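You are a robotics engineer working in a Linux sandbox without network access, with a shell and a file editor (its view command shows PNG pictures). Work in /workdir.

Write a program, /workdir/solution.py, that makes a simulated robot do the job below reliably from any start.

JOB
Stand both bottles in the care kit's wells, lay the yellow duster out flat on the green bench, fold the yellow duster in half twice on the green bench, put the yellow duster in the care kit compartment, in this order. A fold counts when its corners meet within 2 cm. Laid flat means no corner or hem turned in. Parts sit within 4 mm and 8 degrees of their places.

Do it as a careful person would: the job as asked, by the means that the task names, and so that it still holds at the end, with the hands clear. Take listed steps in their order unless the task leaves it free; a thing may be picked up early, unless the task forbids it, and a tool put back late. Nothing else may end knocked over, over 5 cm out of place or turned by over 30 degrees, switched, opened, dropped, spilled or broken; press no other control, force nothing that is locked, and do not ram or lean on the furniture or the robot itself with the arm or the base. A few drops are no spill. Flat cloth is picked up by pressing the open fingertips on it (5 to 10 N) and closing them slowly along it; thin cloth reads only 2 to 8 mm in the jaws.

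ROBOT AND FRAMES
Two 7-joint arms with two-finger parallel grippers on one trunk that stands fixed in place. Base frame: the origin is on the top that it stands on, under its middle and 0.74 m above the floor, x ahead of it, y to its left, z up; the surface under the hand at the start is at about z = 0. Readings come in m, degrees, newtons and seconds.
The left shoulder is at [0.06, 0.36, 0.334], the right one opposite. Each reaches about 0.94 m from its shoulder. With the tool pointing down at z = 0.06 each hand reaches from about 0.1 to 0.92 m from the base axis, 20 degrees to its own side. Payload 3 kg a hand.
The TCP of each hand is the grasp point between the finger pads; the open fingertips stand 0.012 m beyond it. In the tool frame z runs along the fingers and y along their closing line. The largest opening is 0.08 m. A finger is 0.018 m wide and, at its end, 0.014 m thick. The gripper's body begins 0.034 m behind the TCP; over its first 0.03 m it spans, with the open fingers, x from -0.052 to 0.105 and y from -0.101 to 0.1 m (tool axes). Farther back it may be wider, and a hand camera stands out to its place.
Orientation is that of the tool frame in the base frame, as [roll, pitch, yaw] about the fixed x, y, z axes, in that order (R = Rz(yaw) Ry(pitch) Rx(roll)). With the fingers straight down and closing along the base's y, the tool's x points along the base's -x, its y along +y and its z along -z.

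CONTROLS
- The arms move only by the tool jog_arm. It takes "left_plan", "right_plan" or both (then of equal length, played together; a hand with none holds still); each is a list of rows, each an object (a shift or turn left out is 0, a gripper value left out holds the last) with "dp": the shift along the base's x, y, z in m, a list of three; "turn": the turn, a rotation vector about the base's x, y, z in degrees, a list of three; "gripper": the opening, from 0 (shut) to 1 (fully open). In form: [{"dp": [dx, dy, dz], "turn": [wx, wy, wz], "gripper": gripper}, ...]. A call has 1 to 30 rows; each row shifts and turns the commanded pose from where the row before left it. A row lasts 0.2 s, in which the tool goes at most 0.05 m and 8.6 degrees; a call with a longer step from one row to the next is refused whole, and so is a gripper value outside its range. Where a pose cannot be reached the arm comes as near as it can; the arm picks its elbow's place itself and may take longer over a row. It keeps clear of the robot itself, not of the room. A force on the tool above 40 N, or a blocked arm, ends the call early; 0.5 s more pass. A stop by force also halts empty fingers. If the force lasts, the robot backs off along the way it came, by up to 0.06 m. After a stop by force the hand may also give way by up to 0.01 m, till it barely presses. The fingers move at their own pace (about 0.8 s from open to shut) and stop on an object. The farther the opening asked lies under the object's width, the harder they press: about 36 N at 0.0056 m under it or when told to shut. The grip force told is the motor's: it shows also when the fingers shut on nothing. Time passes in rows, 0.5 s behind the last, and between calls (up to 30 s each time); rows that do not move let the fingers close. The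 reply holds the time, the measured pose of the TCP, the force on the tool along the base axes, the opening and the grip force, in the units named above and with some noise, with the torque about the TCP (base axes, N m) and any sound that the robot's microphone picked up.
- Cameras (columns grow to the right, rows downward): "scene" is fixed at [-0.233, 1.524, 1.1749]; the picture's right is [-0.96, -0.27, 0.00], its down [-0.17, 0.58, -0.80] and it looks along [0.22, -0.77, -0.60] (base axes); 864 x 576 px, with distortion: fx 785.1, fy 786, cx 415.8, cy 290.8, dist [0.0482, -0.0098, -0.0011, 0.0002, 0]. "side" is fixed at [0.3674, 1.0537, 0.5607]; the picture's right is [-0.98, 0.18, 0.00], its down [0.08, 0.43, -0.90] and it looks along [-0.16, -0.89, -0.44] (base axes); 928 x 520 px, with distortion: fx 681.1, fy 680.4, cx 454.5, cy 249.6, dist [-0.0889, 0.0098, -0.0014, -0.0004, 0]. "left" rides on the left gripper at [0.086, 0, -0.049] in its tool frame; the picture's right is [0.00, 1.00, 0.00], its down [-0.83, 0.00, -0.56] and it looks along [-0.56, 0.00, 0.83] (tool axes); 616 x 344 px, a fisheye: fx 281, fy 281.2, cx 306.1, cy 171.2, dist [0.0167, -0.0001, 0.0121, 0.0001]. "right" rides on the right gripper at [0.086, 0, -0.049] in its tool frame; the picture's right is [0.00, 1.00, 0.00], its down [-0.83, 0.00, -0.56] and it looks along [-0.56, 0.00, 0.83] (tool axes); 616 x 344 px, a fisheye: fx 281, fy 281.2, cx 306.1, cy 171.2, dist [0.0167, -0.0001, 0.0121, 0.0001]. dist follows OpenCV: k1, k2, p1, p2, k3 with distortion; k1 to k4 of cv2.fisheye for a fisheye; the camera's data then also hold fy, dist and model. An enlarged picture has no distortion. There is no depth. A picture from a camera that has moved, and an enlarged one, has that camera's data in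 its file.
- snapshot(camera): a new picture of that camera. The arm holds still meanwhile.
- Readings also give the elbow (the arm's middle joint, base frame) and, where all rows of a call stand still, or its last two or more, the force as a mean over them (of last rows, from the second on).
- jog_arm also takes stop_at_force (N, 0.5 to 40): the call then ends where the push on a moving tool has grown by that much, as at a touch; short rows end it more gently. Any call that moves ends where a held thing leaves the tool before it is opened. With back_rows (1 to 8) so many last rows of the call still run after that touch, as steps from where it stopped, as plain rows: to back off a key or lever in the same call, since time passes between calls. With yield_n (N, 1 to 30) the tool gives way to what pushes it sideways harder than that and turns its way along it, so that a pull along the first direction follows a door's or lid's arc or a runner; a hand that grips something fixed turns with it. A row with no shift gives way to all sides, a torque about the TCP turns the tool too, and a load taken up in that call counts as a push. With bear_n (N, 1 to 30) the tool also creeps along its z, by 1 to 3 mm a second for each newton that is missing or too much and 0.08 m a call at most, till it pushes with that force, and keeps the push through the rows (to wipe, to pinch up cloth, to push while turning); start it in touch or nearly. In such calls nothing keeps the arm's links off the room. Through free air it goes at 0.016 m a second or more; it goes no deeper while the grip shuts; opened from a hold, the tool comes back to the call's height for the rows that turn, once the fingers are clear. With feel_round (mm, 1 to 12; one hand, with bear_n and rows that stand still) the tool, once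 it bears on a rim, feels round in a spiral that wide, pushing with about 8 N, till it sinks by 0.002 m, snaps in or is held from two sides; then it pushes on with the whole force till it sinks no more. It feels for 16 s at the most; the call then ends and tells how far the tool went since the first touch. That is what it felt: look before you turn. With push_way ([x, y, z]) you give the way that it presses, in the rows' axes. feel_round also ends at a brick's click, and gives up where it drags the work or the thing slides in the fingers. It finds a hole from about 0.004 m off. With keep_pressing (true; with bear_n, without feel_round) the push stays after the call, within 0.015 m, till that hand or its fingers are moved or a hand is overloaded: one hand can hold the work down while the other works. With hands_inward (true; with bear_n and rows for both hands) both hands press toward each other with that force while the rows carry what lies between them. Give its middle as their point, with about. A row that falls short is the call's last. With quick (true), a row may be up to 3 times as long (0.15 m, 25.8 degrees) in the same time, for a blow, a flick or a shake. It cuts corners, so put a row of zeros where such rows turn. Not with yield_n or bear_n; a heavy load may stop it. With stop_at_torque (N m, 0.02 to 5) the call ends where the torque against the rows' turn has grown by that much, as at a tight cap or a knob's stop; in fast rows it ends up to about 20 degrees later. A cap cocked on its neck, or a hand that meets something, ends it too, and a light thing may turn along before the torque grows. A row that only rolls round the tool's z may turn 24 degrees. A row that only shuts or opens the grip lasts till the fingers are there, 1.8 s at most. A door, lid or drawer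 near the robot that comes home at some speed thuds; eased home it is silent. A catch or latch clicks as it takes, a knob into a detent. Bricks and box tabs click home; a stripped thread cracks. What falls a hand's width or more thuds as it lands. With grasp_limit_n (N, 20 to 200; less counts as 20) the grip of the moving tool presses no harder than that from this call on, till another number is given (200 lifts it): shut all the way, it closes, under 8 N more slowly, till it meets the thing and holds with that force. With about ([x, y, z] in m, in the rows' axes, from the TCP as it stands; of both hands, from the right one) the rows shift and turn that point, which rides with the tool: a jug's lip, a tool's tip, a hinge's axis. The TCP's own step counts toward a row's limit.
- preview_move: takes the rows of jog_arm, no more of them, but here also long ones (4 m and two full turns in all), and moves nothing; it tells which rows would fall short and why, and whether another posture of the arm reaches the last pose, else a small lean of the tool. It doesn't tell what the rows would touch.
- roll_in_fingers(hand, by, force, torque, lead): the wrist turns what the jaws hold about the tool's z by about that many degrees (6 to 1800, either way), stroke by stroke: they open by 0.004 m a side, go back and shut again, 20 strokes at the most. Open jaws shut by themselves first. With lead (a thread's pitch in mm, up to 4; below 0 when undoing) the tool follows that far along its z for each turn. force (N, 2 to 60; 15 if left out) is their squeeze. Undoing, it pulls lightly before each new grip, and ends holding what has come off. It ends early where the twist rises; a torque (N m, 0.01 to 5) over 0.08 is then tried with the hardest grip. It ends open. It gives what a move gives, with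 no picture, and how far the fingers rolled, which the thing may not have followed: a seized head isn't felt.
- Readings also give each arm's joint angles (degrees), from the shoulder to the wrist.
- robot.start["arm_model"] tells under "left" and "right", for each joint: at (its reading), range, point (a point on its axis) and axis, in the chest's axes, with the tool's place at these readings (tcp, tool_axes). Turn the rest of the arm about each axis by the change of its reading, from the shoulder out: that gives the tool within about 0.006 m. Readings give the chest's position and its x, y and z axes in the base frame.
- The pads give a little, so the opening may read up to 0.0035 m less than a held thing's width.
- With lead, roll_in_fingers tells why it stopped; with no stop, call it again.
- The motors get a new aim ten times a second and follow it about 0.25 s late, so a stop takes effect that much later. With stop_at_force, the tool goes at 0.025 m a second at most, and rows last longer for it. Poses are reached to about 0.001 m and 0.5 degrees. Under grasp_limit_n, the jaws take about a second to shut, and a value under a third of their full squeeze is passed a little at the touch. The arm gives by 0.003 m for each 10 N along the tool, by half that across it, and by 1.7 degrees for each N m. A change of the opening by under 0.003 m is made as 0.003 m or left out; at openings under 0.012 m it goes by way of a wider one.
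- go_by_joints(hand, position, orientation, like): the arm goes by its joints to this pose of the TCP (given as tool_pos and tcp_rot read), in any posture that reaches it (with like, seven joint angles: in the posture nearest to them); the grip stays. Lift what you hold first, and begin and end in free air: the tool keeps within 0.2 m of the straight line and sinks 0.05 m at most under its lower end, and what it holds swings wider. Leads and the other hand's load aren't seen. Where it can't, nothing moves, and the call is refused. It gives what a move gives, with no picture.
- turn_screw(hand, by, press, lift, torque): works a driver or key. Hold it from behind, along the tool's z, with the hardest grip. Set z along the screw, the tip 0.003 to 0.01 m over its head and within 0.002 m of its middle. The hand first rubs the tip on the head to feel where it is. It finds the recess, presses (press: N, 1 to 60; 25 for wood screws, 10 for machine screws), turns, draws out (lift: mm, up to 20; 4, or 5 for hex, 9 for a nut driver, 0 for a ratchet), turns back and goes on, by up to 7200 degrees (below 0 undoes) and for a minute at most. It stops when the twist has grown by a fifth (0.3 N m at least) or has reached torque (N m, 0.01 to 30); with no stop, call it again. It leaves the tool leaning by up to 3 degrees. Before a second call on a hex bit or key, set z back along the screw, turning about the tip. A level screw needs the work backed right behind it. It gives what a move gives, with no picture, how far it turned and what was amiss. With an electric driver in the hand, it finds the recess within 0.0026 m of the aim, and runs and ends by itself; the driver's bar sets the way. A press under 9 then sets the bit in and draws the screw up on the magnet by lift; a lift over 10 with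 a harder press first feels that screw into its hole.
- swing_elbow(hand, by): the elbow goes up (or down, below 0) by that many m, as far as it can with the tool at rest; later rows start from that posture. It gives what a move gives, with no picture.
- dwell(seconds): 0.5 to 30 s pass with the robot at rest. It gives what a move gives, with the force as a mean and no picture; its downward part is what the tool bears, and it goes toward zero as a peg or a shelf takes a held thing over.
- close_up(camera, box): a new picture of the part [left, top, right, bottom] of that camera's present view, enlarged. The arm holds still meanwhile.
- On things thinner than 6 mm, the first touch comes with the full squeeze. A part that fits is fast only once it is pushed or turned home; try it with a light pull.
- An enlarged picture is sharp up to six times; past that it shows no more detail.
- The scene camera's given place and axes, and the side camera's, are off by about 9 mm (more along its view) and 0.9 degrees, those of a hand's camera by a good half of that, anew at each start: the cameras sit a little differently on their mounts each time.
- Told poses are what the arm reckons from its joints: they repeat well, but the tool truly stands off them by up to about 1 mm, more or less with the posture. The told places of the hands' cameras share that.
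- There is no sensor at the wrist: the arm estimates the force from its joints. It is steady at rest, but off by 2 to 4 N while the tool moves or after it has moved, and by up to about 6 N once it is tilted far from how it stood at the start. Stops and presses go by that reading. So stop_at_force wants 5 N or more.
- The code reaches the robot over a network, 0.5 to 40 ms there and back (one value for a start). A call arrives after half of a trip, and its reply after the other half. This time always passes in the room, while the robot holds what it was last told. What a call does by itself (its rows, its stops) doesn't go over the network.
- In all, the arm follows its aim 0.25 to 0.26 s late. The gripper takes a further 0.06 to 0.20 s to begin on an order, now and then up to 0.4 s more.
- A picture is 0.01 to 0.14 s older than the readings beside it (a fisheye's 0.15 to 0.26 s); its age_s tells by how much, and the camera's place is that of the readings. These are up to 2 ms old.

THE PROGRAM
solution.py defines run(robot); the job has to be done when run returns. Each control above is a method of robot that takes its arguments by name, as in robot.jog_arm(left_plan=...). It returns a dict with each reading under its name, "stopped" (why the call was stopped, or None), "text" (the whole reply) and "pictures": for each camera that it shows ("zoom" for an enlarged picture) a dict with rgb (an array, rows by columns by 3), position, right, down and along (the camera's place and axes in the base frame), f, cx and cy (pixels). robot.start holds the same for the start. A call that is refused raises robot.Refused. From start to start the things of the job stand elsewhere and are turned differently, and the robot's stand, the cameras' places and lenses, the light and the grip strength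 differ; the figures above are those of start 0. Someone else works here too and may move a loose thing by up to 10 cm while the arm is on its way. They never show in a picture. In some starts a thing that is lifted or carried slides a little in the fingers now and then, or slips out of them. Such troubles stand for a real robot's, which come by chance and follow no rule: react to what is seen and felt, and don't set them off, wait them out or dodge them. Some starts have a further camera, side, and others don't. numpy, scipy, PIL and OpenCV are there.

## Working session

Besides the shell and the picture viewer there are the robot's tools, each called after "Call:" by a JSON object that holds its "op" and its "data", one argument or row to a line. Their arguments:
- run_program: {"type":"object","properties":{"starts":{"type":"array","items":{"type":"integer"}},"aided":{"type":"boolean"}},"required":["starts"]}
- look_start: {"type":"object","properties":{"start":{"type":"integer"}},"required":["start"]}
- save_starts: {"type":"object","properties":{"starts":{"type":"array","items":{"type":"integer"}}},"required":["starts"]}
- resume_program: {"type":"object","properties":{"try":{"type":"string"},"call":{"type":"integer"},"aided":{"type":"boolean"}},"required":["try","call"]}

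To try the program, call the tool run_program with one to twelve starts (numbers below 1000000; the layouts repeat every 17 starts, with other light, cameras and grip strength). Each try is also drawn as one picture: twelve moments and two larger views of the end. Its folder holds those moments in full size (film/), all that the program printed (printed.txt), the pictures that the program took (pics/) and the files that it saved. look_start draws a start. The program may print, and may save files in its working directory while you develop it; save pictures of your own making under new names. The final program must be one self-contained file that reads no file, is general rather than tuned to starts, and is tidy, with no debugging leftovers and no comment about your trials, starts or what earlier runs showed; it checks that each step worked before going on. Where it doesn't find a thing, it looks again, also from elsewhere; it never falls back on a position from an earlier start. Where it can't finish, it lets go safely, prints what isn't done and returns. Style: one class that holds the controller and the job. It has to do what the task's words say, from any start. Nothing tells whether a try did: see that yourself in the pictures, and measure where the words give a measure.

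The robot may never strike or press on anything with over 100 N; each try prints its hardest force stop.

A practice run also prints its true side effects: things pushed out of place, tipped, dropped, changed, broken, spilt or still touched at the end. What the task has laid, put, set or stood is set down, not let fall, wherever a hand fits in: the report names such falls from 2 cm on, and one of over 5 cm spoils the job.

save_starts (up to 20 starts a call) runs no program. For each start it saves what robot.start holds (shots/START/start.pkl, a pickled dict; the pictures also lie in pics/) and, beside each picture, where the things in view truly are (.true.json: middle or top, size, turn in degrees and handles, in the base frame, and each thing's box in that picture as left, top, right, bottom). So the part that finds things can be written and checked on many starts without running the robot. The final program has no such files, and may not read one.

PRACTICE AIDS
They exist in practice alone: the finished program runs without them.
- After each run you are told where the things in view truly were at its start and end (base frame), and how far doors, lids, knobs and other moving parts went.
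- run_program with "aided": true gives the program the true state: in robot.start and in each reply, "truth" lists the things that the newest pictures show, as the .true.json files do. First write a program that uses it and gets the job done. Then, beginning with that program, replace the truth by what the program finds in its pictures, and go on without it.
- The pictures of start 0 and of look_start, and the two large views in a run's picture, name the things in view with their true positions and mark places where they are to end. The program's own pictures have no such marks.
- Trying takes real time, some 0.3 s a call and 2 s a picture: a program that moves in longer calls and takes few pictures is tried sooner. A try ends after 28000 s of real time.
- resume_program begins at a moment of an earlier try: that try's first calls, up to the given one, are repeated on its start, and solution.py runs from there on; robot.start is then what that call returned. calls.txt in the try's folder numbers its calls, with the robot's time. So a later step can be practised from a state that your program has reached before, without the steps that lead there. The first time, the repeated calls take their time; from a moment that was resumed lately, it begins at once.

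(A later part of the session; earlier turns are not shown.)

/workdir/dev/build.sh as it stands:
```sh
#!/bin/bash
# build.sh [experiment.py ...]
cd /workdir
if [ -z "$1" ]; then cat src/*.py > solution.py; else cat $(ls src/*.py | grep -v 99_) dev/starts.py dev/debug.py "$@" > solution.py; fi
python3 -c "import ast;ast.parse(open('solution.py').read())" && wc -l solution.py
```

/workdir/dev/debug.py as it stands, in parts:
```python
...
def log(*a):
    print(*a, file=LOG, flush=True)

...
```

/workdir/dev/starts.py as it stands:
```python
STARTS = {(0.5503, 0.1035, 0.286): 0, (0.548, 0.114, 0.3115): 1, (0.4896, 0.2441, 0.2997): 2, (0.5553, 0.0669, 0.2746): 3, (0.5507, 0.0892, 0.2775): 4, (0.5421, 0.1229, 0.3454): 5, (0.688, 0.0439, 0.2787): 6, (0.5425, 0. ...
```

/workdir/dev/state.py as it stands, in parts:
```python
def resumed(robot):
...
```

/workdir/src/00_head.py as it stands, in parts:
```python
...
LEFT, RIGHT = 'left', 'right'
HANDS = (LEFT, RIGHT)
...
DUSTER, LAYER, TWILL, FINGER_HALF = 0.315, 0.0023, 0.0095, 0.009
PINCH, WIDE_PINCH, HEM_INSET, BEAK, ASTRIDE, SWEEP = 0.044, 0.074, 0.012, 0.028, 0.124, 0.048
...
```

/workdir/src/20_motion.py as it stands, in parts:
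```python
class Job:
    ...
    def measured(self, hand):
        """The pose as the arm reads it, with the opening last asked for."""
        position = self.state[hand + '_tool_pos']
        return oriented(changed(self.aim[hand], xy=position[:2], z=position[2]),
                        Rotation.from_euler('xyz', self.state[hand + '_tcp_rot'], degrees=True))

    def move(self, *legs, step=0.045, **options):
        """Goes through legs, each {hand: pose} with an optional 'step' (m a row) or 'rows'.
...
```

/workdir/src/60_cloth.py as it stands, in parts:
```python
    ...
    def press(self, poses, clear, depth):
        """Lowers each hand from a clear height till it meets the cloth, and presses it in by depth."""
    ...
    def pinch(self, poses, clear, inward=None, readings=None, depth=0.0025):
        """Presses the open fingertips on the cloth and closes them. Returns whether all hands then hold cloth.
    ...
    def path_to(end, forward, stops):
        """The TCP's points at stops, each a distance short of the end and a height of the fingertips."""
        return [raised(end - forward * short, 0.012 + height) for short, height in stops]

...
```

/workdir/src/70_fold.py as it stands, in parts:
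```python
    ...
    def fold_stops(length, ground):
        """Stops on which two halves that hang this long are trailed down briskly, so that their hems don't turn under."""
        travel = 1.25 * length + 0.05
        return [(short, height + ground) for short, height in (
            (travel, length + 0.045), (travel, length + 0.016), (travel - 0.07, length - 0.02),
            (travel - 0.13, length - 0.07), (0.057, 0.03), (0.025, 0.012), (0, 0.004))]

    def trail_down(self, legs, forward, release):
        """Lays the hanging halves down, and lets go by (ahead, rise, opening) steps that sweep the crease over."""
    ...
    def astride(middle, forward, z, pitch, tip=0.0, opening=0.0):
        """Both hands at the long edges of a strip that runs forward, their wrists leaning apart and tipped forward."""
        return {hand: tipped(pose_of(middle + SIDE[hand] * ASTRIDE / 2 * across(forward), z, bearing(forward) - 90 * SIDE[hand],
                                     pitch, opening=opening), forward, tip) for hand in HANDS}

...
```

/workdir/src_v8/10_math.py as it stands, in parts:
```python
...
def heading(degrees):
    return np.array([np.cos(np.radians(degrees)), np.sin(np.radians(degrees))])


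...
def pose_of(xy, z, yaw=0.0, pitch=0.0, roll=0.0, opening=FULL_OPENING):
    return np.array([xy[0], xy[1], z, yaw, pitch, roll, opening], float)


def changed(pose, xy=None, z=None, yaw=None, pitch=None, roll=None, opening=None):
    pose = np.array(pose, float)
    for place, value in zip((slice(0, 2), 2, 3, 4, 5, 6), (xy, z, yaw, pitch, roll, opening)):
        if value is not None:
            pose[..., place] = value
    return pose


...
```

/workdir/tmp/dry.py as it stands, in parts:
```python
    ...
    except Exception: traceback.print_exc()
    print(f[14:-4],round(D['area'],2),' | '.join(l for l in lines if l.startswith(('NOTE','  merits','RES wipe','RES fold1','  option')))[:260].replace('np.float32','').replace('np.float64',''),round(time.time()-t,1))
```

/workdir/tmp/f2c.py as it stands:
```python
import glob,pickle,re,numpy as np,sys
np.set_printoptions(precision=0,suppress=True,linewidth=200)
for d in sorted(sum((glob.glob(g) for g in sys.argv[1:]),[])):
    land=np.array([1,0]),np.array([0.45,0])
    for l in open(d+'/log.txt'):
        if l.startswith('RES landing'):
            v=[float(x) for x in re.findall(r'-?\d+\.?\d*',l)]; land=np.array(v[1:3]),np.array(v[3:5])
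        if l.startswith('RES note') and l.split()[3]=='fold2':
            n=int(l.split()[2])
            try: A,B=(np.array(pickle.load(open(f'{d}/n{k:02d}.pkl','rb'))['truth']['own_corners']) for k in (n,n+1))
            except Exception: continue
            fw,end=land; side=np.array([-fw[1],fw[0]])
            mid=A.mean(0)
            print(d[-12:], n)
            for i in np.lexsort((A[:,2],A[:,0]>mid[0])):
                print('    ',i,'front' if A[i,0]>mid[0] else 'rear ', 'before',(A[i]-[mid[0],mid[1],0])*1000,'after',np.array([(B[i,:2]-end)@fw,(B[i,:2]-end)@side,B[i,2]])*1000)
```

```bash
cd /workdir; for r in runs/07[0-5]_* runs/04[0-3]_*; do echo $r; grep -h 'RESULT\|RES pinch\|variant' $r/log.txt | cut -c1-200 | head -8; done; cd tmp; python3 f2c.py '../runs/07[45]*'
```

```text
runs/070_start13
RES RESULT strip  d01 d23 d12 d30 d02 d13 [318. 315.   5.   6. 319. 314.] [0.162 0.324] 0.97
RES RESULT strip  d01 d23 d12 d30 d02 d13 [283. 280.  13.   6. 276. 287.] [0.158 0.326] 0.88
RES RESULT strip  d01 d23 d12 d30 d02 d13 [230. 194.  38.   7. 199. 226.] [0.156 0.314] 0.79
runs/071_start13
RES RESULT strip  d01 d23 d12 d30 d02 d13 [318. 315.   5.   6. 319. 314.] [0.163 0.324] 0.97
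RES RESULT strip  d01 d23 d12 d30 d02 d13 [231. 218.  36.  14. 205. 244.] [0.16  0.321] 0.84
runs/072_start13
RES RESULT before  d01 d23 d12 d30 d02 d13 [ 9.  9.  5. 10.  8.  9.] [0.164 0.165] 0.95
RES pinch 0 {'right': (0.0044, 45.2, array([ 0.356,  0.094, 48.307,  0.   ,  0.078]))}
RES RESULT PUT  d01 d23 d12 d30 d02 d13 [17.  7. 12.  5. 11. 13.] [0.156 0.168] 0.76
runs/073_start100
RES pinch 0 {'left': (0.0029, 10.0, array([  0.397,   0.468, -55.133,  20.   ,   0.05 ]))}
RES pinch 0 {'left': (0.0014, 38.2, array([  0.328,   0.302, -72.323,  20.   ,   0.044])), 'right': (0.0048, 5.6, array([ 0.432,  0.028, 98.748,  0.   ,  0.05 ]))}
RES pinch 0 {'right': (0.0026, 9.4, array([  0.464,   0.149, 145.987,   0.   ,   0.044])), 'left': (0.0043, 11.1, array([ 0.297,  0.317, -8.548, 32.   ,  0.05 ]))}
RES pinch 0 {'left': (0.0024, 37.7, array([  0.273,   0.187, -34.226,  20.   ,   0.044])), 'right': (0.0029, 38.1, array([ 0.456,  0.024, 83.315,  0.   ,  0.05 ]))}
RES pinch 0 {'left': (0.0022, 37.3, array([  0.265,   0.298, -33.148,  32.   ,   0.05 ]))}
RES pinch 0 {'right': (0.0115, 37.2, array([ 0.418,  0.041, 81.012,  0.   ,  0.05 ])), 'left': (0.0029, 5.5, array([  0.439,   0.356, -51.874,  20.   ,   0.05 ]))}
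RES pinch 0 {'right': (0.0029, 10.1, array([ 0.342,  0.179, 41.639,  0.   ,  0.044])), 'left': (0.0036, 9.3, array([ 0.533,  0.331,  0.098, 10.   ,  0.044]))}
RES pinch 1 {'left': (0.0026, 37.6, array([ 0.533,  0.331,  0.098, 10.   ,  0.037]))}
runs/073_start101
RES pinch 0 {'left': (0.0042, 35.8, array([  0.335,   0.423, -83.933, -20.   ,   0.05 ]))}
RES pinch 0 {'left': (0.004, 8.9, array([   0.348,    0.131, -102.967,   20.   ,    0.044])), 'right': (0.0042, 8.0, array([ 0.391, -0.097, 62.808, 10.   ,  0.05 ]))}
RES pinch 1 {'left': (0.0036, 5.1, array([   0.348,    0.131, -102.967,   20.   ,    0.037]))}
RES pinch 2 {'left': (0.0032, 7.7, array([   0.348,    0.131, -102.967,   20.   ,    0.03 ]))}
RES pinch 0 {'left': (0.005, 8.6, array([ 0.329,  0.122, 45.87 , 20.   ,  0.05 ]))}
RES pinch 0 {'left': (0.0027, 5.3, array([  0.311,   0.021, -10.158,  10.   ,   0.05 ]))}
RES pinch 0 {'right': (0.0023, 35.7, array([ 0.421, -0.074, 78.314, 10.   ,  0.05 ])), 'left': (0.0036, 36.6, array([  0.479,   0.216, -64.693,  10.   ,   0.05 ]))}
RES pinch 0 {'left': (0.0, 28.1, array([  0.313,   0.039, -21.63 ,  10.   ,   0.044])), 'right': (0.0042, 35.9, array([ 0.532, -0.047, 21.123,  0.   ,  0.05 ]))}
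runs/073_start102
RES pinch 0 {'left': (0.0049, 3.5, array([  0.285,   0.357, -68.659,  32.   ,   0.05 ]))}
RES pinch 0 {'left': (0.0027, 21.8, array([  0.368,   0.144, -41.34 ,  10.   ,   0.05 ]))}
RES pinch 0 {'left': (0.0, 17.5, array([  0.396,   0.201, -82.284,  20.   ,   0.044])), 'right': (0.003, 21.7, array([ 0.425, -0.077, 60.934, 10.   ,  0.05 ]))}
RES pinch 1 {'left': (0.003, 3.1, array([  0.396,   0.201, -82.284,  20.   ,   0.051]))}
RES pinch 0 {'left': (0.0038, 2.8, array([  0.4  ,   0.156, -44.9  ,  10.   ,   0.05 ]))}
RES pinch 0 {'left': (0.0027, 22.5, array([  0.421,   0.194, -40.139,  10.   ,   0.05 ]))}
RES pinch 0 {'left': (0.0042, 5.7, array([  0.345,   0.188, -42.938,  20.   ,   0.05 ]))}
RES pinch 0 {'right': (0.0122, 21.2, array([  0.422,  -0.108, 102.448,  10.   ,   0.044])), 'left': (0.0, 16.8, array([  0.33 ,   0.183, -48.035,  20.   ,   0.05 ]))}
runs/073_start103
RES pinch 0 {'left': (0.0046, 6.8, array([  0.323,   0.461, -65.473,  20.   ,   0.05 ]))}
RES pinch 0 {'left': (0.0023, 24.9, array([  0.476,   0.123, -96.506,  10.   ,   0.044])), 'right': (0.0032, 25.4, array([  0.421,  -0.113, -27.79 ,  10.   ,   0.05 ]))}
RES pinch 0 {'right': (0.0048, 25.0, array([ 0.353, -0.089, 73.935, 10.   ,  0.044])), 'left': (0.0034, 24.9, array([  0.457,   0.132, -38.449,  10.   ,   0.05 ]))}
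RES pinch 1 {'right': (0.0, 19.5, array([ 0.353, -0.089, 73.935, 10.   ,  0.037]))}
RES pinch 2 {'right': (0.0048, 4.4, array([ 0.353, -0.089, 73.935, 10.   ,  0.044]))}
RES pinch 0 {'left': (0.0038, 3.6, array([ 0.223,  0.211, -4.09 , 32.   ,  0.044])), 'right': (0.0, 19.6, array([  0.515,   0.167,  67.689, -10.   ,   0.05 ]))}
RES pinch 1 {'left': (0.0032, 2.6, array([ 0.223,  0.211, -4.09 , 32.   ,  0.037])), 'right': (0.0, 19.2, array([  0.515,   0.167,  67.689, -10.   ,   0.057]))}
RES pinch 2 {'right': (0.0032, 6.1, array([  0.515,   0.167,  67.689, -10.   ,   0.064]))}
runs/073_start104
RES pinch 0 {'left': (0.004, 4.7, array([  0.407,   0.511, -81.069,  20.   ,   0.05 ]))}
RES pinch 0 {'left': (0.003, 5.4, array([  0.41 ,   0.168, -56.186,  10.   ,   0.05 ]))}
RES pinch 0 {'left': (0.003, 13.5, array([  0.327,   0.168, -31.36 ,  20.   ,   0.044])), 'right': (0.0015, 0.5, array([  0.428,  -0.078, -30.717,  10.   ,   0.044]))}
RES pinch 0 {'left': (0.0027, 6.7, array([   0.534,    0.182, -159.26 ,  -20.   ,    0.044])), 'right': (0.008, 31.8, array([ 0.335,  0.151, 55.137,  0.   ,  0.05 ]))}
RES pinch 0 {'left': (0.003, 4.5, array([  0.378,   0.138, -63.502,  10.   ,   0.05 ]))}
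RES pinch 0 {'left': (0.0025, 6.7, array([  0.467,   0.17 , -98.074,  10.   ,   0.044])), 'right': (0.0027, 5.5, array([ 0.384, -0.089, 59.474, 10.   ,  0.044]))}
RES pinch 0 {'right': (0.0022, 37.1, array([  0.476,   0.146, 180.19 , -10.   ,   0.044])), 'left': (0.002, 37.6, array([ 0.201,  0.1  , 12.671, 20.   ,  0.044]))}
RES pinch 0 {'right': (0.003, 7.8, array([ 0.24 ,  0.026, -3.555, 10.   ,  0.044])), 'left': (0.003, 3.9, array([ 0.517,  0.009, -3.555, 10.   ,  0.044]))}
runs/073_start105
RES pinch 0 {'left': (0.0043, 19.8, array([  0.328,   0.332, -58.468,  20.   ,   0.05 ]))}
RES pinch 0 {'left': (0.002, 20.0, array([  0.45 ,   0.146, -88.165,  10.   ,   0.044])), 'right': (0.013, 18.2, array([  0.434,  -0.1  , -23.173,  10.   ,   0.05 ]))}
RES pinch 0 {'left': (0.0031, 19.4, array([  0.39 ,   0.145, -90.822,  20.   ,   0.044])), 'right': (0.0038, 4.8, array([ 0.4  , -0.124, 90.631, 10.   ,  0.044]))}
RES pinch 1 {'right': (0.0027, 19.9, array([ 0.4  , -0.124, 90.631, 10.   ,  0.037]))}
RES pinch 0 {'right': (0.0025, 19.9, array([ 0.392, -0.126, 94.438, 20.   ,  0.044])), 'left': (0.0032, 2.7, array([  0.388,   0.154, -84.864,  20.   ,   0.044]))}
RES pinch 0 {'right': (0.003, 4.5, array([ 0.25 ,  0.004,  4.333, 10.   ,  0.044])), 'left': (0.0029, 4.7, array([0.53 , 0.026, 4.333, 0.   , 0.044]))}
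RES RESULT F1  d01 d23 d12 d30 d02 d13 [314. 315.   4.   5. 317. 312.] [0.163 0.322] 0.97
RES pinch 0 {'left': (0.012, 19.1, array([  0.522,   0.096, -89.417, -17.995,   0.06 ])), 'right': (0.0038, 19.7, array([  0.523,  -0.021,  89.756, -17.995,   0.06 ]))}
runs/073_start106
RES pinch 0 {'left': (0.0042, 16.5, array([ 0.455,  0.279, 12.53 , 10.   ,  0.05 ]))}
RES pinch 0 {'right': (0.0028, 5.6, array([ 0.375, -0.104, 61.208, 10.   ,  0.044])), 'left': (0.0028, 6.5, array([  0.422,   0.175, -80.887,  20.   ,   0.044]))}
RES pinch 0 {'left': (0.0028, 9.9, array([   0.489,    0.144, -175.573,  -10.   ,    0.044])), 'right': (0.0024, 44.2, array([ 0.247,  0.039, 29.438, 10.   ,  0.044]))}
RES pinch 0 {'left': (0.0024, 44.2, array([  0.462,   0.161, -91.363,  10.   ,   0.044])), 'right': (0.0028, 10.7, array([ 0.456, -0.116, 88.637, 10.   ,  0.044]))}
RES RESULT F1  d01 d23 d12 d30 d02 d13 [316. 317.  27.  15. 331. 301.] [0.163 0.33 ] 0.94
RES pinch 0 {'left': (0.0042, 6.5, array([  0.525,   0.082, -88.631, -17.995,   0.06 ])), 'right': (0.0042, 36.9, array([  0.533,  -0.03 ,  91.09 , -17.995,   0.06 ]))}
RES RESULT F2  d01 d23 d12 d30 d02 d13 [65. 50. 23. 15. 62. 50.] [0.163 0.173] 0.91
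RES RESULT F2  d01 d23 d12 d30 d02 d13 [55. 48. 20. 15. 59. 41.] [0.163 0.174] 0.88
runs/073_start107
RES pinch 0 {'left': (0.0034, 5.9, array([  0.286,   0.285, -41.939,  32.   ,   0.05 ]))}
RES pinch 0 {'left': (0.0029, 2.8, array([  0.334,   0.155, -47.991,  20.   ,   0.044])), 'right': (0.0084, 19.1, array([  0.444,  -0.091, -24.944,  10.   ,   0.044]))}
RES pinch 1 {'right': (0.0038, 4.8, array([  0.444,  -0.091, -24.944,  10.   ,   0.037]))}
RES pinch 2 {'right': (0.0038, 4.2, array([  0.444,  -0.091, -24.944,  10.   ,   0.03 ]))}
RES pinch 0 {'left': (0.0027, 2.5, array([   0.3  ,    0.16 , -104.948,   20.   ,    0.05 ]))}
RES pinch 0 {'left': (0.0034, 27.3, array([   0.411,    0.156, -102.999,   20.   ,    0.044])), 'right': (0.004, 4.4, array([ 0.376, -0.109, 73.231, 10.   ,  0.05 ]))}
RES pinch 0 {'left': (0.0046, 4.9, array([  0.484,   0.163, -91.577,  10.   ,   0.044])), 'right': (0.0053, 27.2, array([ 0.459, -0.115, 85.219, 10.   ,  0.05 ]))}
RES pinch 1 {'left': (0.0029, 4.7, array([  0.484,   0.163, -91.577,  10.   ,   0.037]))}
runs/073_start108
RES pinch 0 {'left': (0.0045, 34.2, array([  0.365,   0.257, -74.77 ,  20.   ,   0.05 ]))}
RES pinch 0 {'left': (0.0033, 34.0, array([  0.466,   0.134, -75.42 ,  10.   ,   0.05 ]))}
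RES pinch 0 {'right': (0.0039, 34.2, array([ 0.394, -0.112, 88.05 , 10.   ,  0.05 ])), 'left': (0.0021, 33.6, array([  0.346,   0.18 , -80.657,  20.   ,   0.05 ]))}
RES pinch 0 {'left': (0.0027, 9.3, array([  0.334,   0.022, -38.434,  10.   ,   0.044])), 'right': (0.0027, 6.0, array([  0.537,  -0.134, 118.526,  10.   ,   0.044]))}
RES pinch 0 {'right': (0.0027, 8.8, array([  0.536,   0.063, 158.375,  10.   ,   0.044])), 'left': (0.0018, 34.2, array([ 0.267,  0.144,  4.187, 20.   ,  0.044]))}
RES pinch 0 {'left': (0.0024, 33.8, array([   0.528,   -0.105, -181.714,   10.   ,    0.044])), 'right': (0.0027, 6.0, array([ 0.233, -0.103, -0.731, 20.   ,  0.044]))}
RES pinch 0 {'left': (0.0027, 7.0, array([ 0.47 ,  0.021, -0.853, 20.   ,  0.044])), 'right': (0.0024, 33.8, array([ 0.202,  0.025, -0.853, 20.   ,  0.044]))}
RES RESULT F1  d01 d23 d12 d30 d02 d13 [315. 318.   6.   4. 321. 312.] [0.162 0.321] 0.96
runs/073_start109
RES pinch 0 {'left': (0.0024, 41.4, array([  0.303,   0.376, -75.248,  32.   ,   0.05 ]))}
RES pinch 0 {'left': (0.0038, 5.2, array([  0.341,   0.137, -65.998,  20.   ,   0.044])), 'right': (0.003, 9.8, array([ 0.442, -0.078, 15.127, 10.   ,  0.044]))}
RES pinch 1 {'left': (0.0038, 5.5, array([  0.341,   0.137, -65.998,  20.   ,   0.037]))}
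RES pinch 2 {'left': (0.0016, 41.8, array([  0.341,   0.137, -65.998,  20.   ,   0.03 ]))}
RES pinch 0 {'left': (0.003, 5.0, array([   0.463,    0.113, -107.908,   10.   ,    0.044])), 'right': (0.0038, 8.4, array([ 0.381, -0.097, 16.325, 10.   ,  0.05 ]))}
RES pinch 0 {'left': (0.0019, 42.4, array([  0.311,   0.206, -98.928,  20.   ,   0.044])), 'right': (0.0, 32.2, array([ 0.29 , -0.068, 26.577, 20.   ,  0.05 ]))}
RES pinch 1 {'right': (0.003, 8.6, array([ 0.29 , -0.068, 26.577, 20.   ,  0.057]))}
RES pinch 0 {'right': (0.0016, 0.0, array([0.263, 0.153, 2.897, 0.   , 0.044])), 'left': (0.0024, 41.4, array([   0.549,    0.176, -177.509,  -10.   ,    0.044]))}
runs/073_start110
RES pinch 0 {'left': (0.0107, 30.0, array([  0.418,   0.358, -83.204,  20.   ,   0.05 ]))}
RES pinch 0 {'left': (0.0018, 30.4, array([  0.428,   0.118, -94.258,  10.   ,   0.05 ]))}
RES pinch 0 {'right': (0.006, 6.8, array([ 0.402, -0.084, 85.307, 10.   ,  0.05 ])), 'left': (0.0075, 27.4, array([   0.417,    0.26 , -100.185,   20.   ,    0.05 ]))}
RES pinch 0 {'left': (0.0021, 30.4, array([   0.531,    0.191, -128.698,  -10.   ,    0.044])), 'right': (0.0026, 14.1, array([ 0.326, -0.005, 46.884, 10.   ,  0.044]))}
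RES pinch 0 {'left': (0.0023, 30.4, array([ 0.554, -0.1  ,  0.   , 10.   ,  0.044])), 'right': (0.0026, 12.0, array([ 0.258, -0.102,  0.136, 20.   ,  0.044]))}
RES pinch 0 {'right': (0.0029, 6.0, array([  0.588,  -0.041, -26.307, -20.   ,   0.044])), 'left': (0.0031, 3.9, array([  0.337,   0.083, -26.307,  10.   ,   0.044]))}
RES RESULT F1  d01 d23 d12 d30 d02 d13 [  8.   5. 317. 316. 318. 315.] [0.161 0.322] 0.97
RES pinch 0 {'left': (0.0042, 30.2, array([  0.514,   0.082, -89.349, -17.995,   0.06 ])), 'right': (0.0109, 27.5, array([  0.515,  -0.035,  89.434, -17.995,   0.06 ]))}
runs/073_start111
RES pinch 0 {'left': (0.0028, 23.7, array([  0.285,   0.457, -45.89 ,  32.   ,   0.05 ]))}
RES pinch 0 {'left': (0.0018, 23.8, array([  0.442,   0.152, -80.133,  10.   ,   0.05 ]))}
RES pinch 0 {'left': (0.0041, 4.9, array([  0.449,   0.141, -98.952,  10.   ,   0.044])), 'right': (0.0049, 3.1, array([ 0.422, -0.101, 85.071, 10.   ,  0.05 ]))}
RES pinch 1 {'left': (0.0048, 5.1, array([  0.449,   0.141, -98.952,  10.   ,   0.037]))}
RES pinch 2 {'left': (0.0028, 24.1, array([  0.449,   0.141, -98.952,  10.   ,   0.03 ]))}
RES pinch 0 {'left': (0.0044, 14.6, array([  0.387,   0.224, -62.426,  20.   ,   0.05 ]))}
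RES pinch 0 {'left': (0.0038, 6.1, array([  0.393,   0.162, -58.275,  10.   ,   0.05 ]))}
RES pinch 0 {'left': (0.0078, 14.7, array([  0.378,   0.152, -44.408,  10.   ,   0.05 ]))}
runs/074_start13
RES RESULT before  d01 d23 d12 d30 d02 d13 [318. 315.   5.   6. 319. 314.] [0.162 0.324] 0.97
RES pinch 0 {'left': (0.0053, 8.2, array([  0.399,   0.098, -89.717, -18.   ,   0.074])), 'right': (0.0051, 7.5, array([  0.4  ,  -0.021,  90.283, -18.   ,   0.074]))}
RES RESULT F2  d01 d23 d12 d30 d02 d13 [12. 15.  9.  5. 18.  8.] [0.162 0.163] 0.97
runs/075_start13
RES RESULT before  d01 d23 d12 d30 d02 d13 [318. 315.   5.   6. 319. 314.] [0.163 0.323] 0.97
RES pinch 0 {'left': (0.0108, 45.1, array([  0.394,   0.1  , -89.706, -18.   ,   0.074])), 'right': (0.0053, 7.5, array([  0.395,  -0.024,  90.294, -18.   ,   0.074]))}
RES RESULT F2  d01 d23 d12 d30 d02 d13 [15. 11.  7.  3. 12. 14.] [0.164 0.169] 0.94
RES RESULT F2  d01 d23 d12 d30 d02 d13 [16. 12.  8.  3. 12. 15.] [0.165 0.169] 0.94
RES pinch 0 {'right': (0.0046, 10.2, array([ 0.499, -0.544, -2.801, 10.   ,  0.078]))}
RES RESULT IN  d01 d23 d12 d30 d02 d13 [13. 11. 10.  7.  8. 17.] [0.168 0.178] 0.83
runs/040_start13
RES variant {'w': 0.072, 'o': 0.008, 'i': 0.026}
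RES RESULT F2  d01 d23 d12 d30 d02 d13 [ 4. 50.  2. 49.  3. 49.] [0.161 0.163] 0.95
runs/041_start13
RES variant {'w': 0.074, 'o': 0.0075, 'i': 0.025, 'step': 0.047, 'tip': 27}
RES RESULT F2  d01 d23 d12 d30 d02 d13 [ 6. 33.  6. 27.  8. 33.] [0.16  0.165] 0.94
runs/042_start13
RES variant {'w': 0.074, 'o': 0.0075, 'i': 0.025, 'step': 0.024, 'tip': 27}
RES RESULT F2  d01 d23 d12 d30 d02 d13 [ 4. 21.  3. 19.  5. 20.] [0.162 0.165] 0.95
runs/043_start13
RES variant {'w': 0.076, 'o': 0.007, 'i': 0.023, 'step': 0.047, 'tip': 12}
RES RESULT F2  d01 d23 d12 d30 d02 d13 [ 3. 31.  7. 38. 10. 35.] [0.166 0.17 ] 0.91
/074_start13 2
     1 rear  before [-158.    1.    1.] after [ -7. -38.   1.]
     2 rear  before [-159.   -2.    5.] after [-14. -44.   1.]
     0 front before [160.   2.   1.] after [  4. -42.   2.]
     3 front before [156.  -3.   1.] after [  0. -39.   4.]
/075_start13 2
     1 rear  before [-158.    1.    1.] after [-102.  -96.    4.]
     2 rear  before [-159.   -2.    5.] after [-96. -98.   7.]
     0 front before [160.   2.   1.] after [ -95. -109.    3.]
     3 front before [156.  -3.   1.] after [ -94. -107.    1.]
```

```bash
cd /workdir/tmp; python3 f2c.py '../runs/076*'; cd ..; for r in runs/076*; do awk -v r=$r '/RES note .* fold2/{f=1} f&&/^touch/{t=$0} f&&/RES pinch/{print substr(r,15), t, substr($0,1,190); f=0}' $r/log.txt; done | sed 's/np.float64//g; s/array//g; s/  */ /g'
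```

```text
076_start204 16
     2 rear  before [-160.   -1.    2.] after [-111.   97.   14.]
     1 rear  before [-156.    1.   10.] after [-99.  99.  17.]
     3 front before [158.  -1.   1.] after [-122.   89.    1.]
     0 front before [158.   1.   3.] after [-93. 115.   1.]
076_start205 8
     2 rear  before [-156.   -5.    1.] after [-127.  -87.    4.]
     3 rear  before [-161.   15.    1.] after [-121.  -84.    5.]
     1 front before [163.  -1.   1.] after [-130.  -76.    1.]
     0 front before [154.  -8.   3.] after [-105.  -92.    1.]
076_start205 20
     0 rear  before [-160.   24.    1.] after [-122.  -80.    1.]
     3 rear  before [-156.    6.    3.] after [-105.  -91.    6.]
     1 front before [156. -15.   1.] after [-109.  -89.    1.]
     2 front before [161. -16.   3.] after [ -66. -115.    1.]
076_start206 18
     1 rear  before [-149.   -4.    2.] after [ -70. -107.    3.]
     0 rear  before [-163.    1.    3.] after [ -91. -104.    6.]
     2 front before [162.   9.   1.] after [-94. -93.   1.]
     3 front before [150.  -7.   1.] after [-99. -96.   3.]
076_start207 13
     2 rear  before [-161.    0.    1.] after [-126.  -89.    3.]
     3 rear  before [-155.   -3.    1.] after [-112.  -92.    5.]
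     1 front before [156.   3.   1.] after [-126.  -91.    1.]
     0 front before [159.   0.   5.] after [-118.  -97.    1.]
076_start212 8
     0 rear  before [-160.    2.    1.] after [-142.  -74.    1.]
     3 rear  before [-152.   -2.    3.] after [-127.  -82.    6.]
     1 front before [156.   1.   1.] after [-126.  -81.    1.]
     2 front before [156.  -0.   6.] after [-114.  -85.    1.]
076_start213 13
     2 rear  before [-160.   -9.    1.] after [-93.  87.   1.]
     3 rear  before [-155.   -5.    2.] after [-91.  87.   3.]
     1 front before [157.   7.   1.] after [-91.  54.   1.]
     0 front before [159.   8.   3.] after [-62. 101.   1.]
076_start218 30
     0 rear  before [-160.    5.    1.] after [-135.  -75.    2.]
     1 rear  before [-157.    4.    6.] after [-121.  -83.    8.]
     3 front before [158.  -5.   1.] after [-120.  -79.    1.]
     2 front before [159.  -5.   3.] after [-111.  -82.    1.]
076_start219 20
     0 rear  before [-159.    3.    1.] after [-136.  -78.    1.]
     1 rear  before [-155.   -1.    9.] after [-121.  -86.   12.]
     3 front before [157.  -0.   1.] after [-130.  -75.    1.]
     2 front before [157.  -1.   3.] after [-113.  -88.    1.]
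076_start220 30
     0 rear  before [-160.    1.    1.] after [-105.  -97.    6.]
     3 rear  before [-155.   -2.   10.] after [-89. -98.  14.]
     1 front before [157.   1.   1.] after [-117. -106.    1.]
     2 front before [159.  -1.   3.] after [ -98. -116.    1.]
204 touch {'left': (0.0039), 'right': (0.0028)} RES pinch 0 {'left': (0.0046, 25.2, ([ 0.407, 0.092, -90.247, -18. , 0.074])), 'right': (0.0084, 22.2, ([ 0.407, -0.032, 89.753, -18. , 0.074]))}
205 touch {'left': (0.0028), 'right': (0.0041)} RES pinch 0 {'left': (0.0038, 43.0, ([ 0.368, 0.082, -89.457, -18. , 0.074])), 'right': (0.0036, 43.7, ([ 0.369, -0.042, 90.543, -18. , 0.074]))}
205 touch {'left': (0.0026), 'right': (0.0041)} RES pinch 0 {'left': (0.0048, 9.0, ([ 0.357, 0.084, -93.935, -18. , 0.074])), 'right': (0.0048, 10.2, ([ 0.348, -0.04 , 86.065, -18. , 0.074]))}
206 touch {'left': (0.0029), 'right': (0.004)} RES pinch 0 {'left': (0.0046, 7.7, ([ 0.413, 0.088, -90.903, -18. , 0.074])), 'right': (0.0046, 41.0, ([ 0.411, -0.036, 89.097, -18. , 0.074]))}
207 touch {'left': (0.003), 'right': (0.0045)} RES pinch 0 {'left': (0.0026, 25.9, ([ 0.408, 0.092, -88.36 , -18. , 0.074])), 'right': (0.0056, 4.5, ([ 0.412, -0.032, 91.64 , -18. , 0.074]))}
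212 touch {'left': (0.0028), 'right': (0.0039)} RES pinch 0 {'left': (0.0048, 8.2, ([ 0.406, 0.09 , -90.613, -18. , 0.074])), 'right': (0.004, 35.2, ([ 0.405, -0.034, 89.387, -18. , 0.074]))}
213 touch {'left': (0.0042), 'right': (0.0025)} RES pinch 0 {'left': (0.0042, 14.4, ([ 0.4 , 0.083, -87.526, -18. , 0.074])), 'right': (0.0061, 26.6, ([ 0.405, -0.041, 92.474, -18. , 0.074]))}
218 touch {'left': (0.0033), 'right': (0.0041)} RES pinch 0 {'left': (0.0084, 18.3, ([ 0.408, 0.096, -91.709, -18. , 0.074])), 'right': (0.0047, 11.0, ([ 0.404, -0.028, 88.291, -18. , 0.074]))}
219 touch {'left': (0.0029), 'right': (0.0037)} RES pinch 0 {'left': (0.0043, 28.4, ([ 0.421, 0.191, -89.727, -18. , 0.074])), 'right': (0.0076, 14.5, ([ 0.421, 0.067, 90.273, -18. , 0.074]))}
220 touch {'left': (0.003), 'right': (0.0039)} RES pinch 0 {'left': (0.0044, 5.2, ([ 0.408, 0.09 , -89.59 , -18. , 0.074])), 'right': (0.0047, 41.2, ([ 0.409, -0.034, 90.41 , -18. , 0.074]))}
```

```bash
cd /workdir; awk '/RES note 8 /{f=1} f{print substr($0,1,230)} /RES note 9 /{exit}' runs/076_start212/log.txt; grep -n 'RES landing' runs/076_start212/log.txt; ls shots | tr '\n' ' '; for r in runs/076*; do echo $r $(grep -h 'note .* fold2' $r/log.txt | cut -d' ' -f3,8-); done
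```

```text
RES note 8 fold2 0 0.51 0.51 call 182 rt 883
  #183 go_by_joints rt=887 t=334.4
   swing right [  0.405  -0.062   0.1    89.387 -18.      0.      0.074] [ 44.008  10.959   0.    147.627  56.576  15.284 -99.561] [40.8, 10.8, 3.0, 147.8, 54.5, 15.1, -97.9] [-0.     0.     0.    -0.04   0.2   -0.29   0.006] None
  #184 go_by_joints rt=891 t=337.6
   swing left [  0.407   0.118   0.1   -90.613 -18.     -0.      0.074] [  37.67     7.351    0.     152.36    57.81    16.943 -108.208] [33.9, 7.3, 3.7, 152.5, 57.5, 16.5, -108.3] [-0.001 -0.     0.    -0.271 -0.1   -0.097  0.006
  #185 jog_arm rt=894 t=340.2 | l2 [0.4066, 0.09, 0.0642] F=[1.2, -0.7, -1.4] o=0.0736 g=0.1 | r2 [0.4052, -0.0341, 0.0637] F=[0.7, -0.4, 0.4] o=0.074 g=0.0
  #186 jog_arm rt=895 t=340.9 | l1 [0.4063, 0.0895, 0.0292] F=[1.8, -2.1, -1.4] o=0.0736 g=0.1 | r1 [0.4044, -0.0335, 0.0301] F=[0.5, -0.6, -0.5] o=0.074 g=0.1
  #187 jog_arm rt=900 t=342.9 | l7 [0.4069, 0.0898, 0.0162] F=[1.7, -1.1, 0.4] o=0.0736 g=0.1
  !! stopped in row 7 (left hand): the force on the tool changed by as much as was asked; the commanded pose now lies on the row's line, as far along as the tool got [] q=[-2.0, 31.2, 34.5, 150.2, 13.5, -5.2, -77.0] [38.4, 25.9, 1
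  #188 jog_arm rt=907 t=345.3 | r7 [0.4044, -0.0337, 0.0175] F=[1.3, 1.5, 4.3] o=0.074 g=0.1
  !! stopped in row 7 (right hand): the force on the tool changed by as much as was asked; the commanded pose now lies on the row's line, as far along as the tool got [] q=[-2.0, 31.2, 34.6, 150.2, 13.5, -5.2, -77.0] [43.6, 28.0, 
touch {'left': np.float64(0.0028), 'right': np.float64(0.0039)}
  #189 jog_arm rt=909 t=346.0 | l1 [0.4068, 0.0899, 0.016] F=[2.1, -0.8, 4.3] o=0.0736 g=0.1 | r1 [0.405, -0.0336, 0.0171] F=[0.2, 2.7, 10.7] o=0.074 g=0.7
  #190 jog_arm rt=970 t=360.2 | l9 [0.41, 0.0893, 0.016] F=[-0.1, -1.8, 4.3] o=0.0048 g=9.1 | r9 [0.4025, -0.0346, 0.0175] F=[3.8, 2.4, 7.1] o=0.004 g=35.6
  #191 jog_arm rt=977 t=361.6 | l4 [0.41, 0.0895, 0.0161] F=[0.0, -2.8, 1.8] o=0.0048 g=8.3
  #192 jog_arm rt=984 t=362.9 | l4 [0.41, 0.0903, 0.0174] F=[1.3, -2.6, -0.6] o=0.0048 g=8.4
  #193 jog_arm rt=991 t=364.2 | l4 [0.4098, 0.0901, 0.0192] F=[1.6, -1.8, -2.6] o=0.0048 g=8.2
RES pinch 0 {'left': (0.0048, 8.2, array([  0.406,   0.09 , -90.613, -18.   ,   0.074])), 'right': (0.004, 35.2, array([  0.405,  -0.034,  89.387, -18.   ,   0.074]))}
  #194 jog_arm rt=1019 t=369.3 | l22 [0.2438, 0.0621, 0.1902] F=[1.6, -2.3, -2.6] o=0.0048 g=8.6 | r22 [0.2447, -0.062, 0.1892] F=[2.2, 1.6, -0.8] o=0.004 g=34.7
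  #195 jog_arm rt=1037 t=372.8 | l9 [0.4244, 0.0623, 0.0333] F=[1.8, -0.6, -2.9] o=0.0048 g=8.2 | r9 [0.4258, -0.0629, 0.0319] F=[1.1, 2.5, -0.4] o=0.004 g=34.8
  #196 jog_arm rt=1041 t=373.9 | l3 [0.4495, 0.0624, 0.025] F=[0.2, -1.8, -2.4] o=0.0048 g=8.2 | r3 [0.4506, -0.0622, 0.0249] F=[-0.2, 1.7, 1.5] o=0.0044 g=35.1
  #197 jog_arm rt=1050 t=376.0 | l8 [0.4967, 0.0624, 0.0271] F=[1.3, -1.3, -1.4] o=0.024 g=0.1 | r8 [0.498, -0.0623, 0.0264] F=[-0.8, 1.3, -0.1] o=0.0244 g=0.1
  #198 jog_arm rt=1052 t=376.9 | l2 [0.4974, 0.062, 0.0998] F=[1.6, -1.2, -3.0] o=0.024 g=0.0 | r2 [0.4985, -0.0619, 0.0996] F=[1.2, 0.3, -0.6] o=0.0244 g=0.0
  #199 jog_arm rt=1053 t=377.7 | l1 [0.4969, 0.091, 0.0994] F=[1.3, -0.8, -2.8] o=0.024 g=0.0 | r1 [0.4982, -0.09, 0.0991] F=[1.7, 2.1, -1.9] o=0.0244 g=0.1
  #200 go_by_joints rt=1056 t=380.8
   swing right [ 0.5  -0.37  0.3   0.   10.    0.    0.08] [ -1.219 -10.641   0.    133.778  -0.227  66.864  -1.112] [0.1, -10.8, -1.4, 133.9, -0.3, 66.7, -1.1] [-0.    -0.001  0.    -0.017 -0.2   -0.198 -0.056] None
  #201 go_by_joints rt=1060 t=383.6
   swing left [ 0.45   0.     0.378  0.    26.     0.     0.08 ] [36.707  8.343 -0.    99.492 15.218 93.402 34.755] [34.5, 8.2, 2.4, 99.7, 14.9, 93.1, 34.8] [-0.     0.    -0.    -0.154 -0.1    0.186 -0.056] None
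  #202 jog_arm rt=1062 t=384.9 | l1 [0.4495, -0.0, 0.378] F=[1.6, -1.9, -2.0] o=0.08 g=0.0 | r1 [0.4999, -0.37, 0.3] F=[1.5, 1.9, 0.4] o=0.08 g=0.1
  #203 close_up rt=1063 t=None
   truth [[0.308, -0.074, 0.001], [0.324, -0.081, 0.001], [0.336, -0.085, 0.001], [0.323, -0.082, 0.006]] open 0.26 top 0.027 sides [0.017 0.013 0.014 0.018]
RES overhang 0.221 0.332
RES RESULT F2  d01 d23 d12 d30 d02 d13 [17. 14. 13. 18. 30.  5.] [0.163 0.174] 0.94
RES note 9 F2 0 0.266 0.26 call 203 rt 1063
325:RES landing 0.1 [1. 0.] [0.45 0.  ]
0 1 10 11 12 13 14 15 16 17 18 19 2 3 4 5 6 7 8 9 runs/076_start204 16 call 334 rt 1600
runs/076_start205 8 call 173 rt 787 20 call 390 rt 1808
runs/076_start206 18 call 316 rt 1342
runs/076_start207 13 call 268 rt 1293
runs/076_start209
runs/076_start211
runs/076_start212 8 call 182 rt 883
runs/076_start213 13 call 257 rt 1168
runs/076_start215
runs/076_start218 30 call 569 rt 2387
runs/076_start219 20 call 368 rt 1802
runs/076_start220 30 call 540 rt 2392
```

Call:
{"op": "save_starts", "data": {
  "starts": [205,207,212]
}}

```text
shots/205: start.pkl, pics/000_scene.true.json, pics/000_right.true.json, pics/000_left.true.json, pics/000_side.true.json
shots/207: start.pkl, pics/000_scene.true.json, pics/000_right.true.json, pics/000_left.true.json, pics/000_side.true.json
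shots/212: start.pkl, pics/000_scene.true.json, pics/000_right.true.json, pics/000_left.true.json, pics/000_side.true.json
```

```bash
cd /workdir; cat src/10_math.py | sed -n 1,110p
```

```text
def unit(vectors):
    return np.asarray(vectors, float) / np.maximum(np.linalg.norm(vectors, axis=-1, keepdims=True), 1e-9)


def dot(one, other):
    return np.sum(one * other, axis=-1)


def angle_between(one, other):
    return np.degrees(np.arccos(np.clip(dot(one, other), -1, 1)))


def heading(degrees):
    return np.array([np.cos(np.radians(degrees)), np.sin(np.radians(degrees))])


def bearing(vector):
    return float(np.degrees(np.arctan2(vector[1], vector[0])))


def across(vector):
    return np.array([-vector[1], vector[0]])


def wrapped(degrees, period=360.0):
    return (degrees + period / 2) % period - period / 2


def turned(vectors, degrees):
    """Plane vectors turned about the vertical."""
    along = heading(degrees)
    return np.asarray(vectors, float) @ np.array([along, across(along)])


def raised(points, z):
    """Plane points at height z."""
    points = np.asarray(points, float)
    return np.concatenate([points, np.broadcast_to(z, points.shape[:-1])[..., None]], axis=-1)


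def grid(*axes):
    return np.stack(np.meshgrid(*axes, indexing='ij'), axis=-1).reshape(-1, len(axes))


def pose_of(xy, z, yaw=0.0, pitch=0.0, roll=0.0, opening=FULL_OPENING):
    return np.array([xy[0], xy[1], z, yaw, pitch, roll, opening], float)


def changed(pose, xy=None, z=None, yaw=None, pitch=None, roll=None, opening=None):
    pose = np.array(pose, float)
    for place, value in zip((slice(0, 2), 2, 3, 4, 5, 6), (xy, z, yaw, pitch, roll, opening)):
        if value is not None:
            pose[..., place] = value
    return pose


def shut(legs):
    return [{hand: changed(pose, opening=0.0) for hand, pose in leg.items()} for leg in legs]


def rotation_of(pose):
    yaw, pitch, roll = np.moveaxis(pose[..., 3:6], -1, 0)
    turn = Rotation.from_rotvec(np.stack([0 * yaw, 0 * yaw, yaw], axis=-1), degrees=True)
    return turn * Rotation.from_rotvec(np.stack([-roll, pitch, 0 * yaw], axis=-1), degrees=True) * FINGERS_DOWN


def oriented(pose, rotation):
    """The pose with this orientation, and a yaw close to its own."""
    up = -rotation.apply([0, 0, 1])
    lean = unit(up[:2]) * np.degrees(np.arccos(np.clip(up[2], -1, 1)))
    upright = rotation_of(pose_of((0, 0), 0, 0, *lean)).inv() * rotation
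    yaw = pose[3] + wrapped(-upright.as_rotvec(degrees=True)[2] - pose[3])
    return changed(pose, None, None, yaw, *turned(lean, -yaw))


def tipped(pose, toward, degrees):
    """The pose turned about its TCP so that the wrist goes toward a direction in the plane."""
    return oriented(pose, Rotation.from_rotvec(raised(across(toward), 0.0) * degrees, degrees=True) * rotation_of(pose))


def drawn_back(pose, distance):
    """The pose moved back along the fingers."""
    pose = np.array(pose, float)
    pose[..., :3] -= distance * rotation_of(pose).apply([0, 0, 1])
    return pose


def shoulder_of(hand):
    return np.array([0.06, 0.36 * SIDE[hand], 0.334])


def enclosing_balls(hand, places, axes, openings, wrist, elbow):
    """Balls (x, y, z, radius) that enclose an arm in each of several postures."""
    local = np.repeat(HAND_BALLS[None, :, :3], len(places), axis=0)
    local[:, :2, 1] = np.outer(openings / 2 + 0.006, [-1, 1])
    links = [wrist + (elbow - wrist) * share for share in np.linspace(0, 1, 6)] + [(elbow + shoulder_of(hand)) / 2]
    centres = np.concatenate([places[:, None] + local @ axes.transpose(0, 2, 1), np.stack(links, axis=1)], axis=1)
    radii = np.concatenate([HAND_BALLS[:, 3], LINK_RADII])
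    return np.concatenate([centres, np.broadcast_to(radii[:, None], centres.shape[:2] + (1,))], axis=2)


def arm_balls(hand, poses):
    """The arm's balls at each pose with the elbow up, how far (about m) its joints are from trouble,
    and by how many degrees its forearm is twisted."""
    poses = np.atleast_2d(poses)
    axes, shoulder = rotation_of(poses).as_matrix(), shoulder_of(hand)
    fingers = axes[:, :, 2]
    top = poses[:, :3] - HAND_LENGTH * fingers
```

```bash
cd /workdir; python3 dev/mkstate.py runs/076_start212/n08.pkl; mv dev/state.py dev/state_212.py
cat > dev/e_f2.py <<'EOF'
BED = {212: ((0.406, 0.09, -90.613), (0.405, -0.034, 89.387)), 205: ((0.357, 0.084, -93.935), (0.348, -0.04, 86.065))}
def corners(j, tag):
    j.robot.snapshot(camera='scene')
    C = np.array(j.robot.truth['yellow duster']['own_corners'])
    log('RES', tag, (C * 1000).round().astype(int).tolist())
    return C
def run(robot):
    j = resumed(robot)
    log('RES variant', V)
    poses = {h: pose_of(p[:2], 0.014, p[2], -18, opening=0.074) for h, p in zip(HANDS, BED[j.robot.id])}
    j.aim = {h: changed(p, z=0.03) for h, p in poses.items()}
    j.aim = {h: j.measured(h) for h in HANDS}
    width = V.get('w', (0.074, 0.074)); dy = V.get('dy', (0, 0))
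    poses = {h: changed(p, p[:2] + [0, d], opening=w, pitch=V.get('pitch', -18)) for (h, p), w, d in zip(poses.items(), width, dy)}
    forward = heading(0)
    stops = j.fold_stops((0.32 - np.mean(width)) / 2, 4 * LAYER)
    legs = [j.astride(point[:2], forward, point[2], -12, 12) for point in j.path_to(np.array([0.45, 0]), forward, stops)]
    hold = V.get('hold', 0.0)
    legs = [{h: changed(p, opening=hold) for h, p in leg.items()} for leg in legs]
    if V.get('mode') == 'old':
        j.pinch(poses, 0.016, depth=V.get('depth', 0.003))
    else:
        pressed = j.press(poses, 0.016, V.get('depth', 0.003))
        if V.get('mode') == 'bear':
            j.move({h: changed(p, opening=hold) for h, p in pressed.items()}, {'rows': 6}, bear_n=V['bear'])
        else:
            j.move({h: changed(p, opening=V.get('first', hold)) for h, p in pressed.items()}, {'rows': V.get('rows', 4)})
            if 'first' in V: j.move({h: changed(p, z=p[2] + 0.002, opening=hold) for h, p in pressed.items()}, {'rows': 3})
    corners(j, 'closed')
    low, high = ({hand: changed(pose, z=z, opening=hold) for hand, pose in poses.items()} for z in (0.11, legs[0][LEFT][2]))
    j.move({**low, 'step': 0.012}, high, legs[0], step=0.02)
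    corners(j, 'hanging')
    j.trail_down(legs[1:], forward, V.get('release', ((0.006, 0, 0.024), (SWEEP, 0.002, 0.024))))
    C = corners(j, 'laid')
    D = np.linalg.norm(C[:, None] - C, axis=2) * 1000
    log('RES RESULT', np.round([D[0, 1], D[2, 3], D[1, 2], D[3, 0], D[0, 2], D[1, 3]]), 'rt', round(time.time() - j.robot.t0))
EOF
cat > dev/v.sh <<'EOF'
#!/bin/bash
# v.sh BED 'dict' [experiment]
cd /workdir; echo "V = $2" > dev/v.py; dev/build.sh dev/state_$1.py dev/v.py ${3:-dev/e_f2.py}
EOF
chmod +x dev/v.sh; dev/v.sh 212 "dict(mode='old')"
```

```text
call 182 3684
1921 solution.py
```

Call:
{"op": "resume_program", "data": {
  "try": "076_start212",
  "call": 186,
  "aided": true
}}

```text
start 212: the program ran to its end; ended at 371 s after 17 calls; force stops 2, the hardest at 40 N; side effects: none; picture: runs/078_start212/film.png
truly, at the start (base frame, m): wooden care kit middle [0.303, -0.425, 0.015], turned 30.0 degrees; white polish bottle middle [0.646, -0.447, 0.057], turned -132.0 degrees; yellow oil bottle middle [0.576, -0.248, 0.049], turned 68.0 degrees; yellow duster middle [0.407, 0.247, 0.021], its own corners [[0.348, 0.268, 0.004], [0.374, 0.178, 0.001], [0.377, 0.252, 0.054], [0.409, 0.375, 0.013]], 18% lying open; green bench top [0.338, -0.09, 0.0], turned 90.0 degrees; care kit compartment top [0.275, -0.441, 0.005], turned 30.0 degrees; hand brush middle [0.67, -0.11, 0.039], turned -86.0 degrees; small enamel tin middle [0.675, 0.3, 0.036], turned -120.0 degrees
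truly, at the end (base frame, m): wooden care kit middle [0.303, -0.425, 0.015], turned 30.0 degrees; white polish bottle middle [0.367, -0.335, 0.062], turned 18.0 degrees; yellow oil bottle middle [0.413, -0.418, 0.054], turned 68.0 degrees; yellow duster middle [0.402, -0.012, 0.004], its own corners [[0.326, -0.09, 0.003], [0.328, -0.083, 0.002], [0.333, -0.086, 0.001], [0.342, -0.096, 0.006]], 27% lying open; green bench top [0.338, -0.09, 0.0], turned 90.0 degrees; care kit compartment top [0.275, -0.441, 0.005], turned 30.0 degrees; hand brush middle [0.67, -0.11, 0.039], turned -86.0 degrees; small enamel tin middle [0.675, 0.3, 0.036], turned -120.0 degrees; wood stain tin middle [0.66, 0.41, 0.059], turned -80.0 degrees
```

```bash
cd /workdir; grep -h 'RES\|^touch' $(ls -d runs/* | tail -1)/log.txt | cut -c1-220
```

```text
RES variant {'mode': 'old'}
touch {'left': np.float64(0.0029), 'right': np.float64(0.0038)}
RES pinch 0 {'left': (0.0048, 3.5, array([  0.406,   0.09 , -90.613, -18.   ,   0.074])), 'right': (0.0056, 5.5, array([  0.405,  -0.034,  89.387, -18.   ,   0.074]))}
RES closed [[277, -52, 1], [526, -57, 1], [525, -57, 6], [281, -51, 3]]
RES hanging [[222, -87, 52], [245, -79, 47], [247, -82, 53], [221, -84, 54]]
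RES laid [[326, -90, 3], [328, -83, 2], [333, -86, 1], [342, -96, 6]]
RES RESULT [ 7. 14.  6. 17.  8. 20.] rt 148
```

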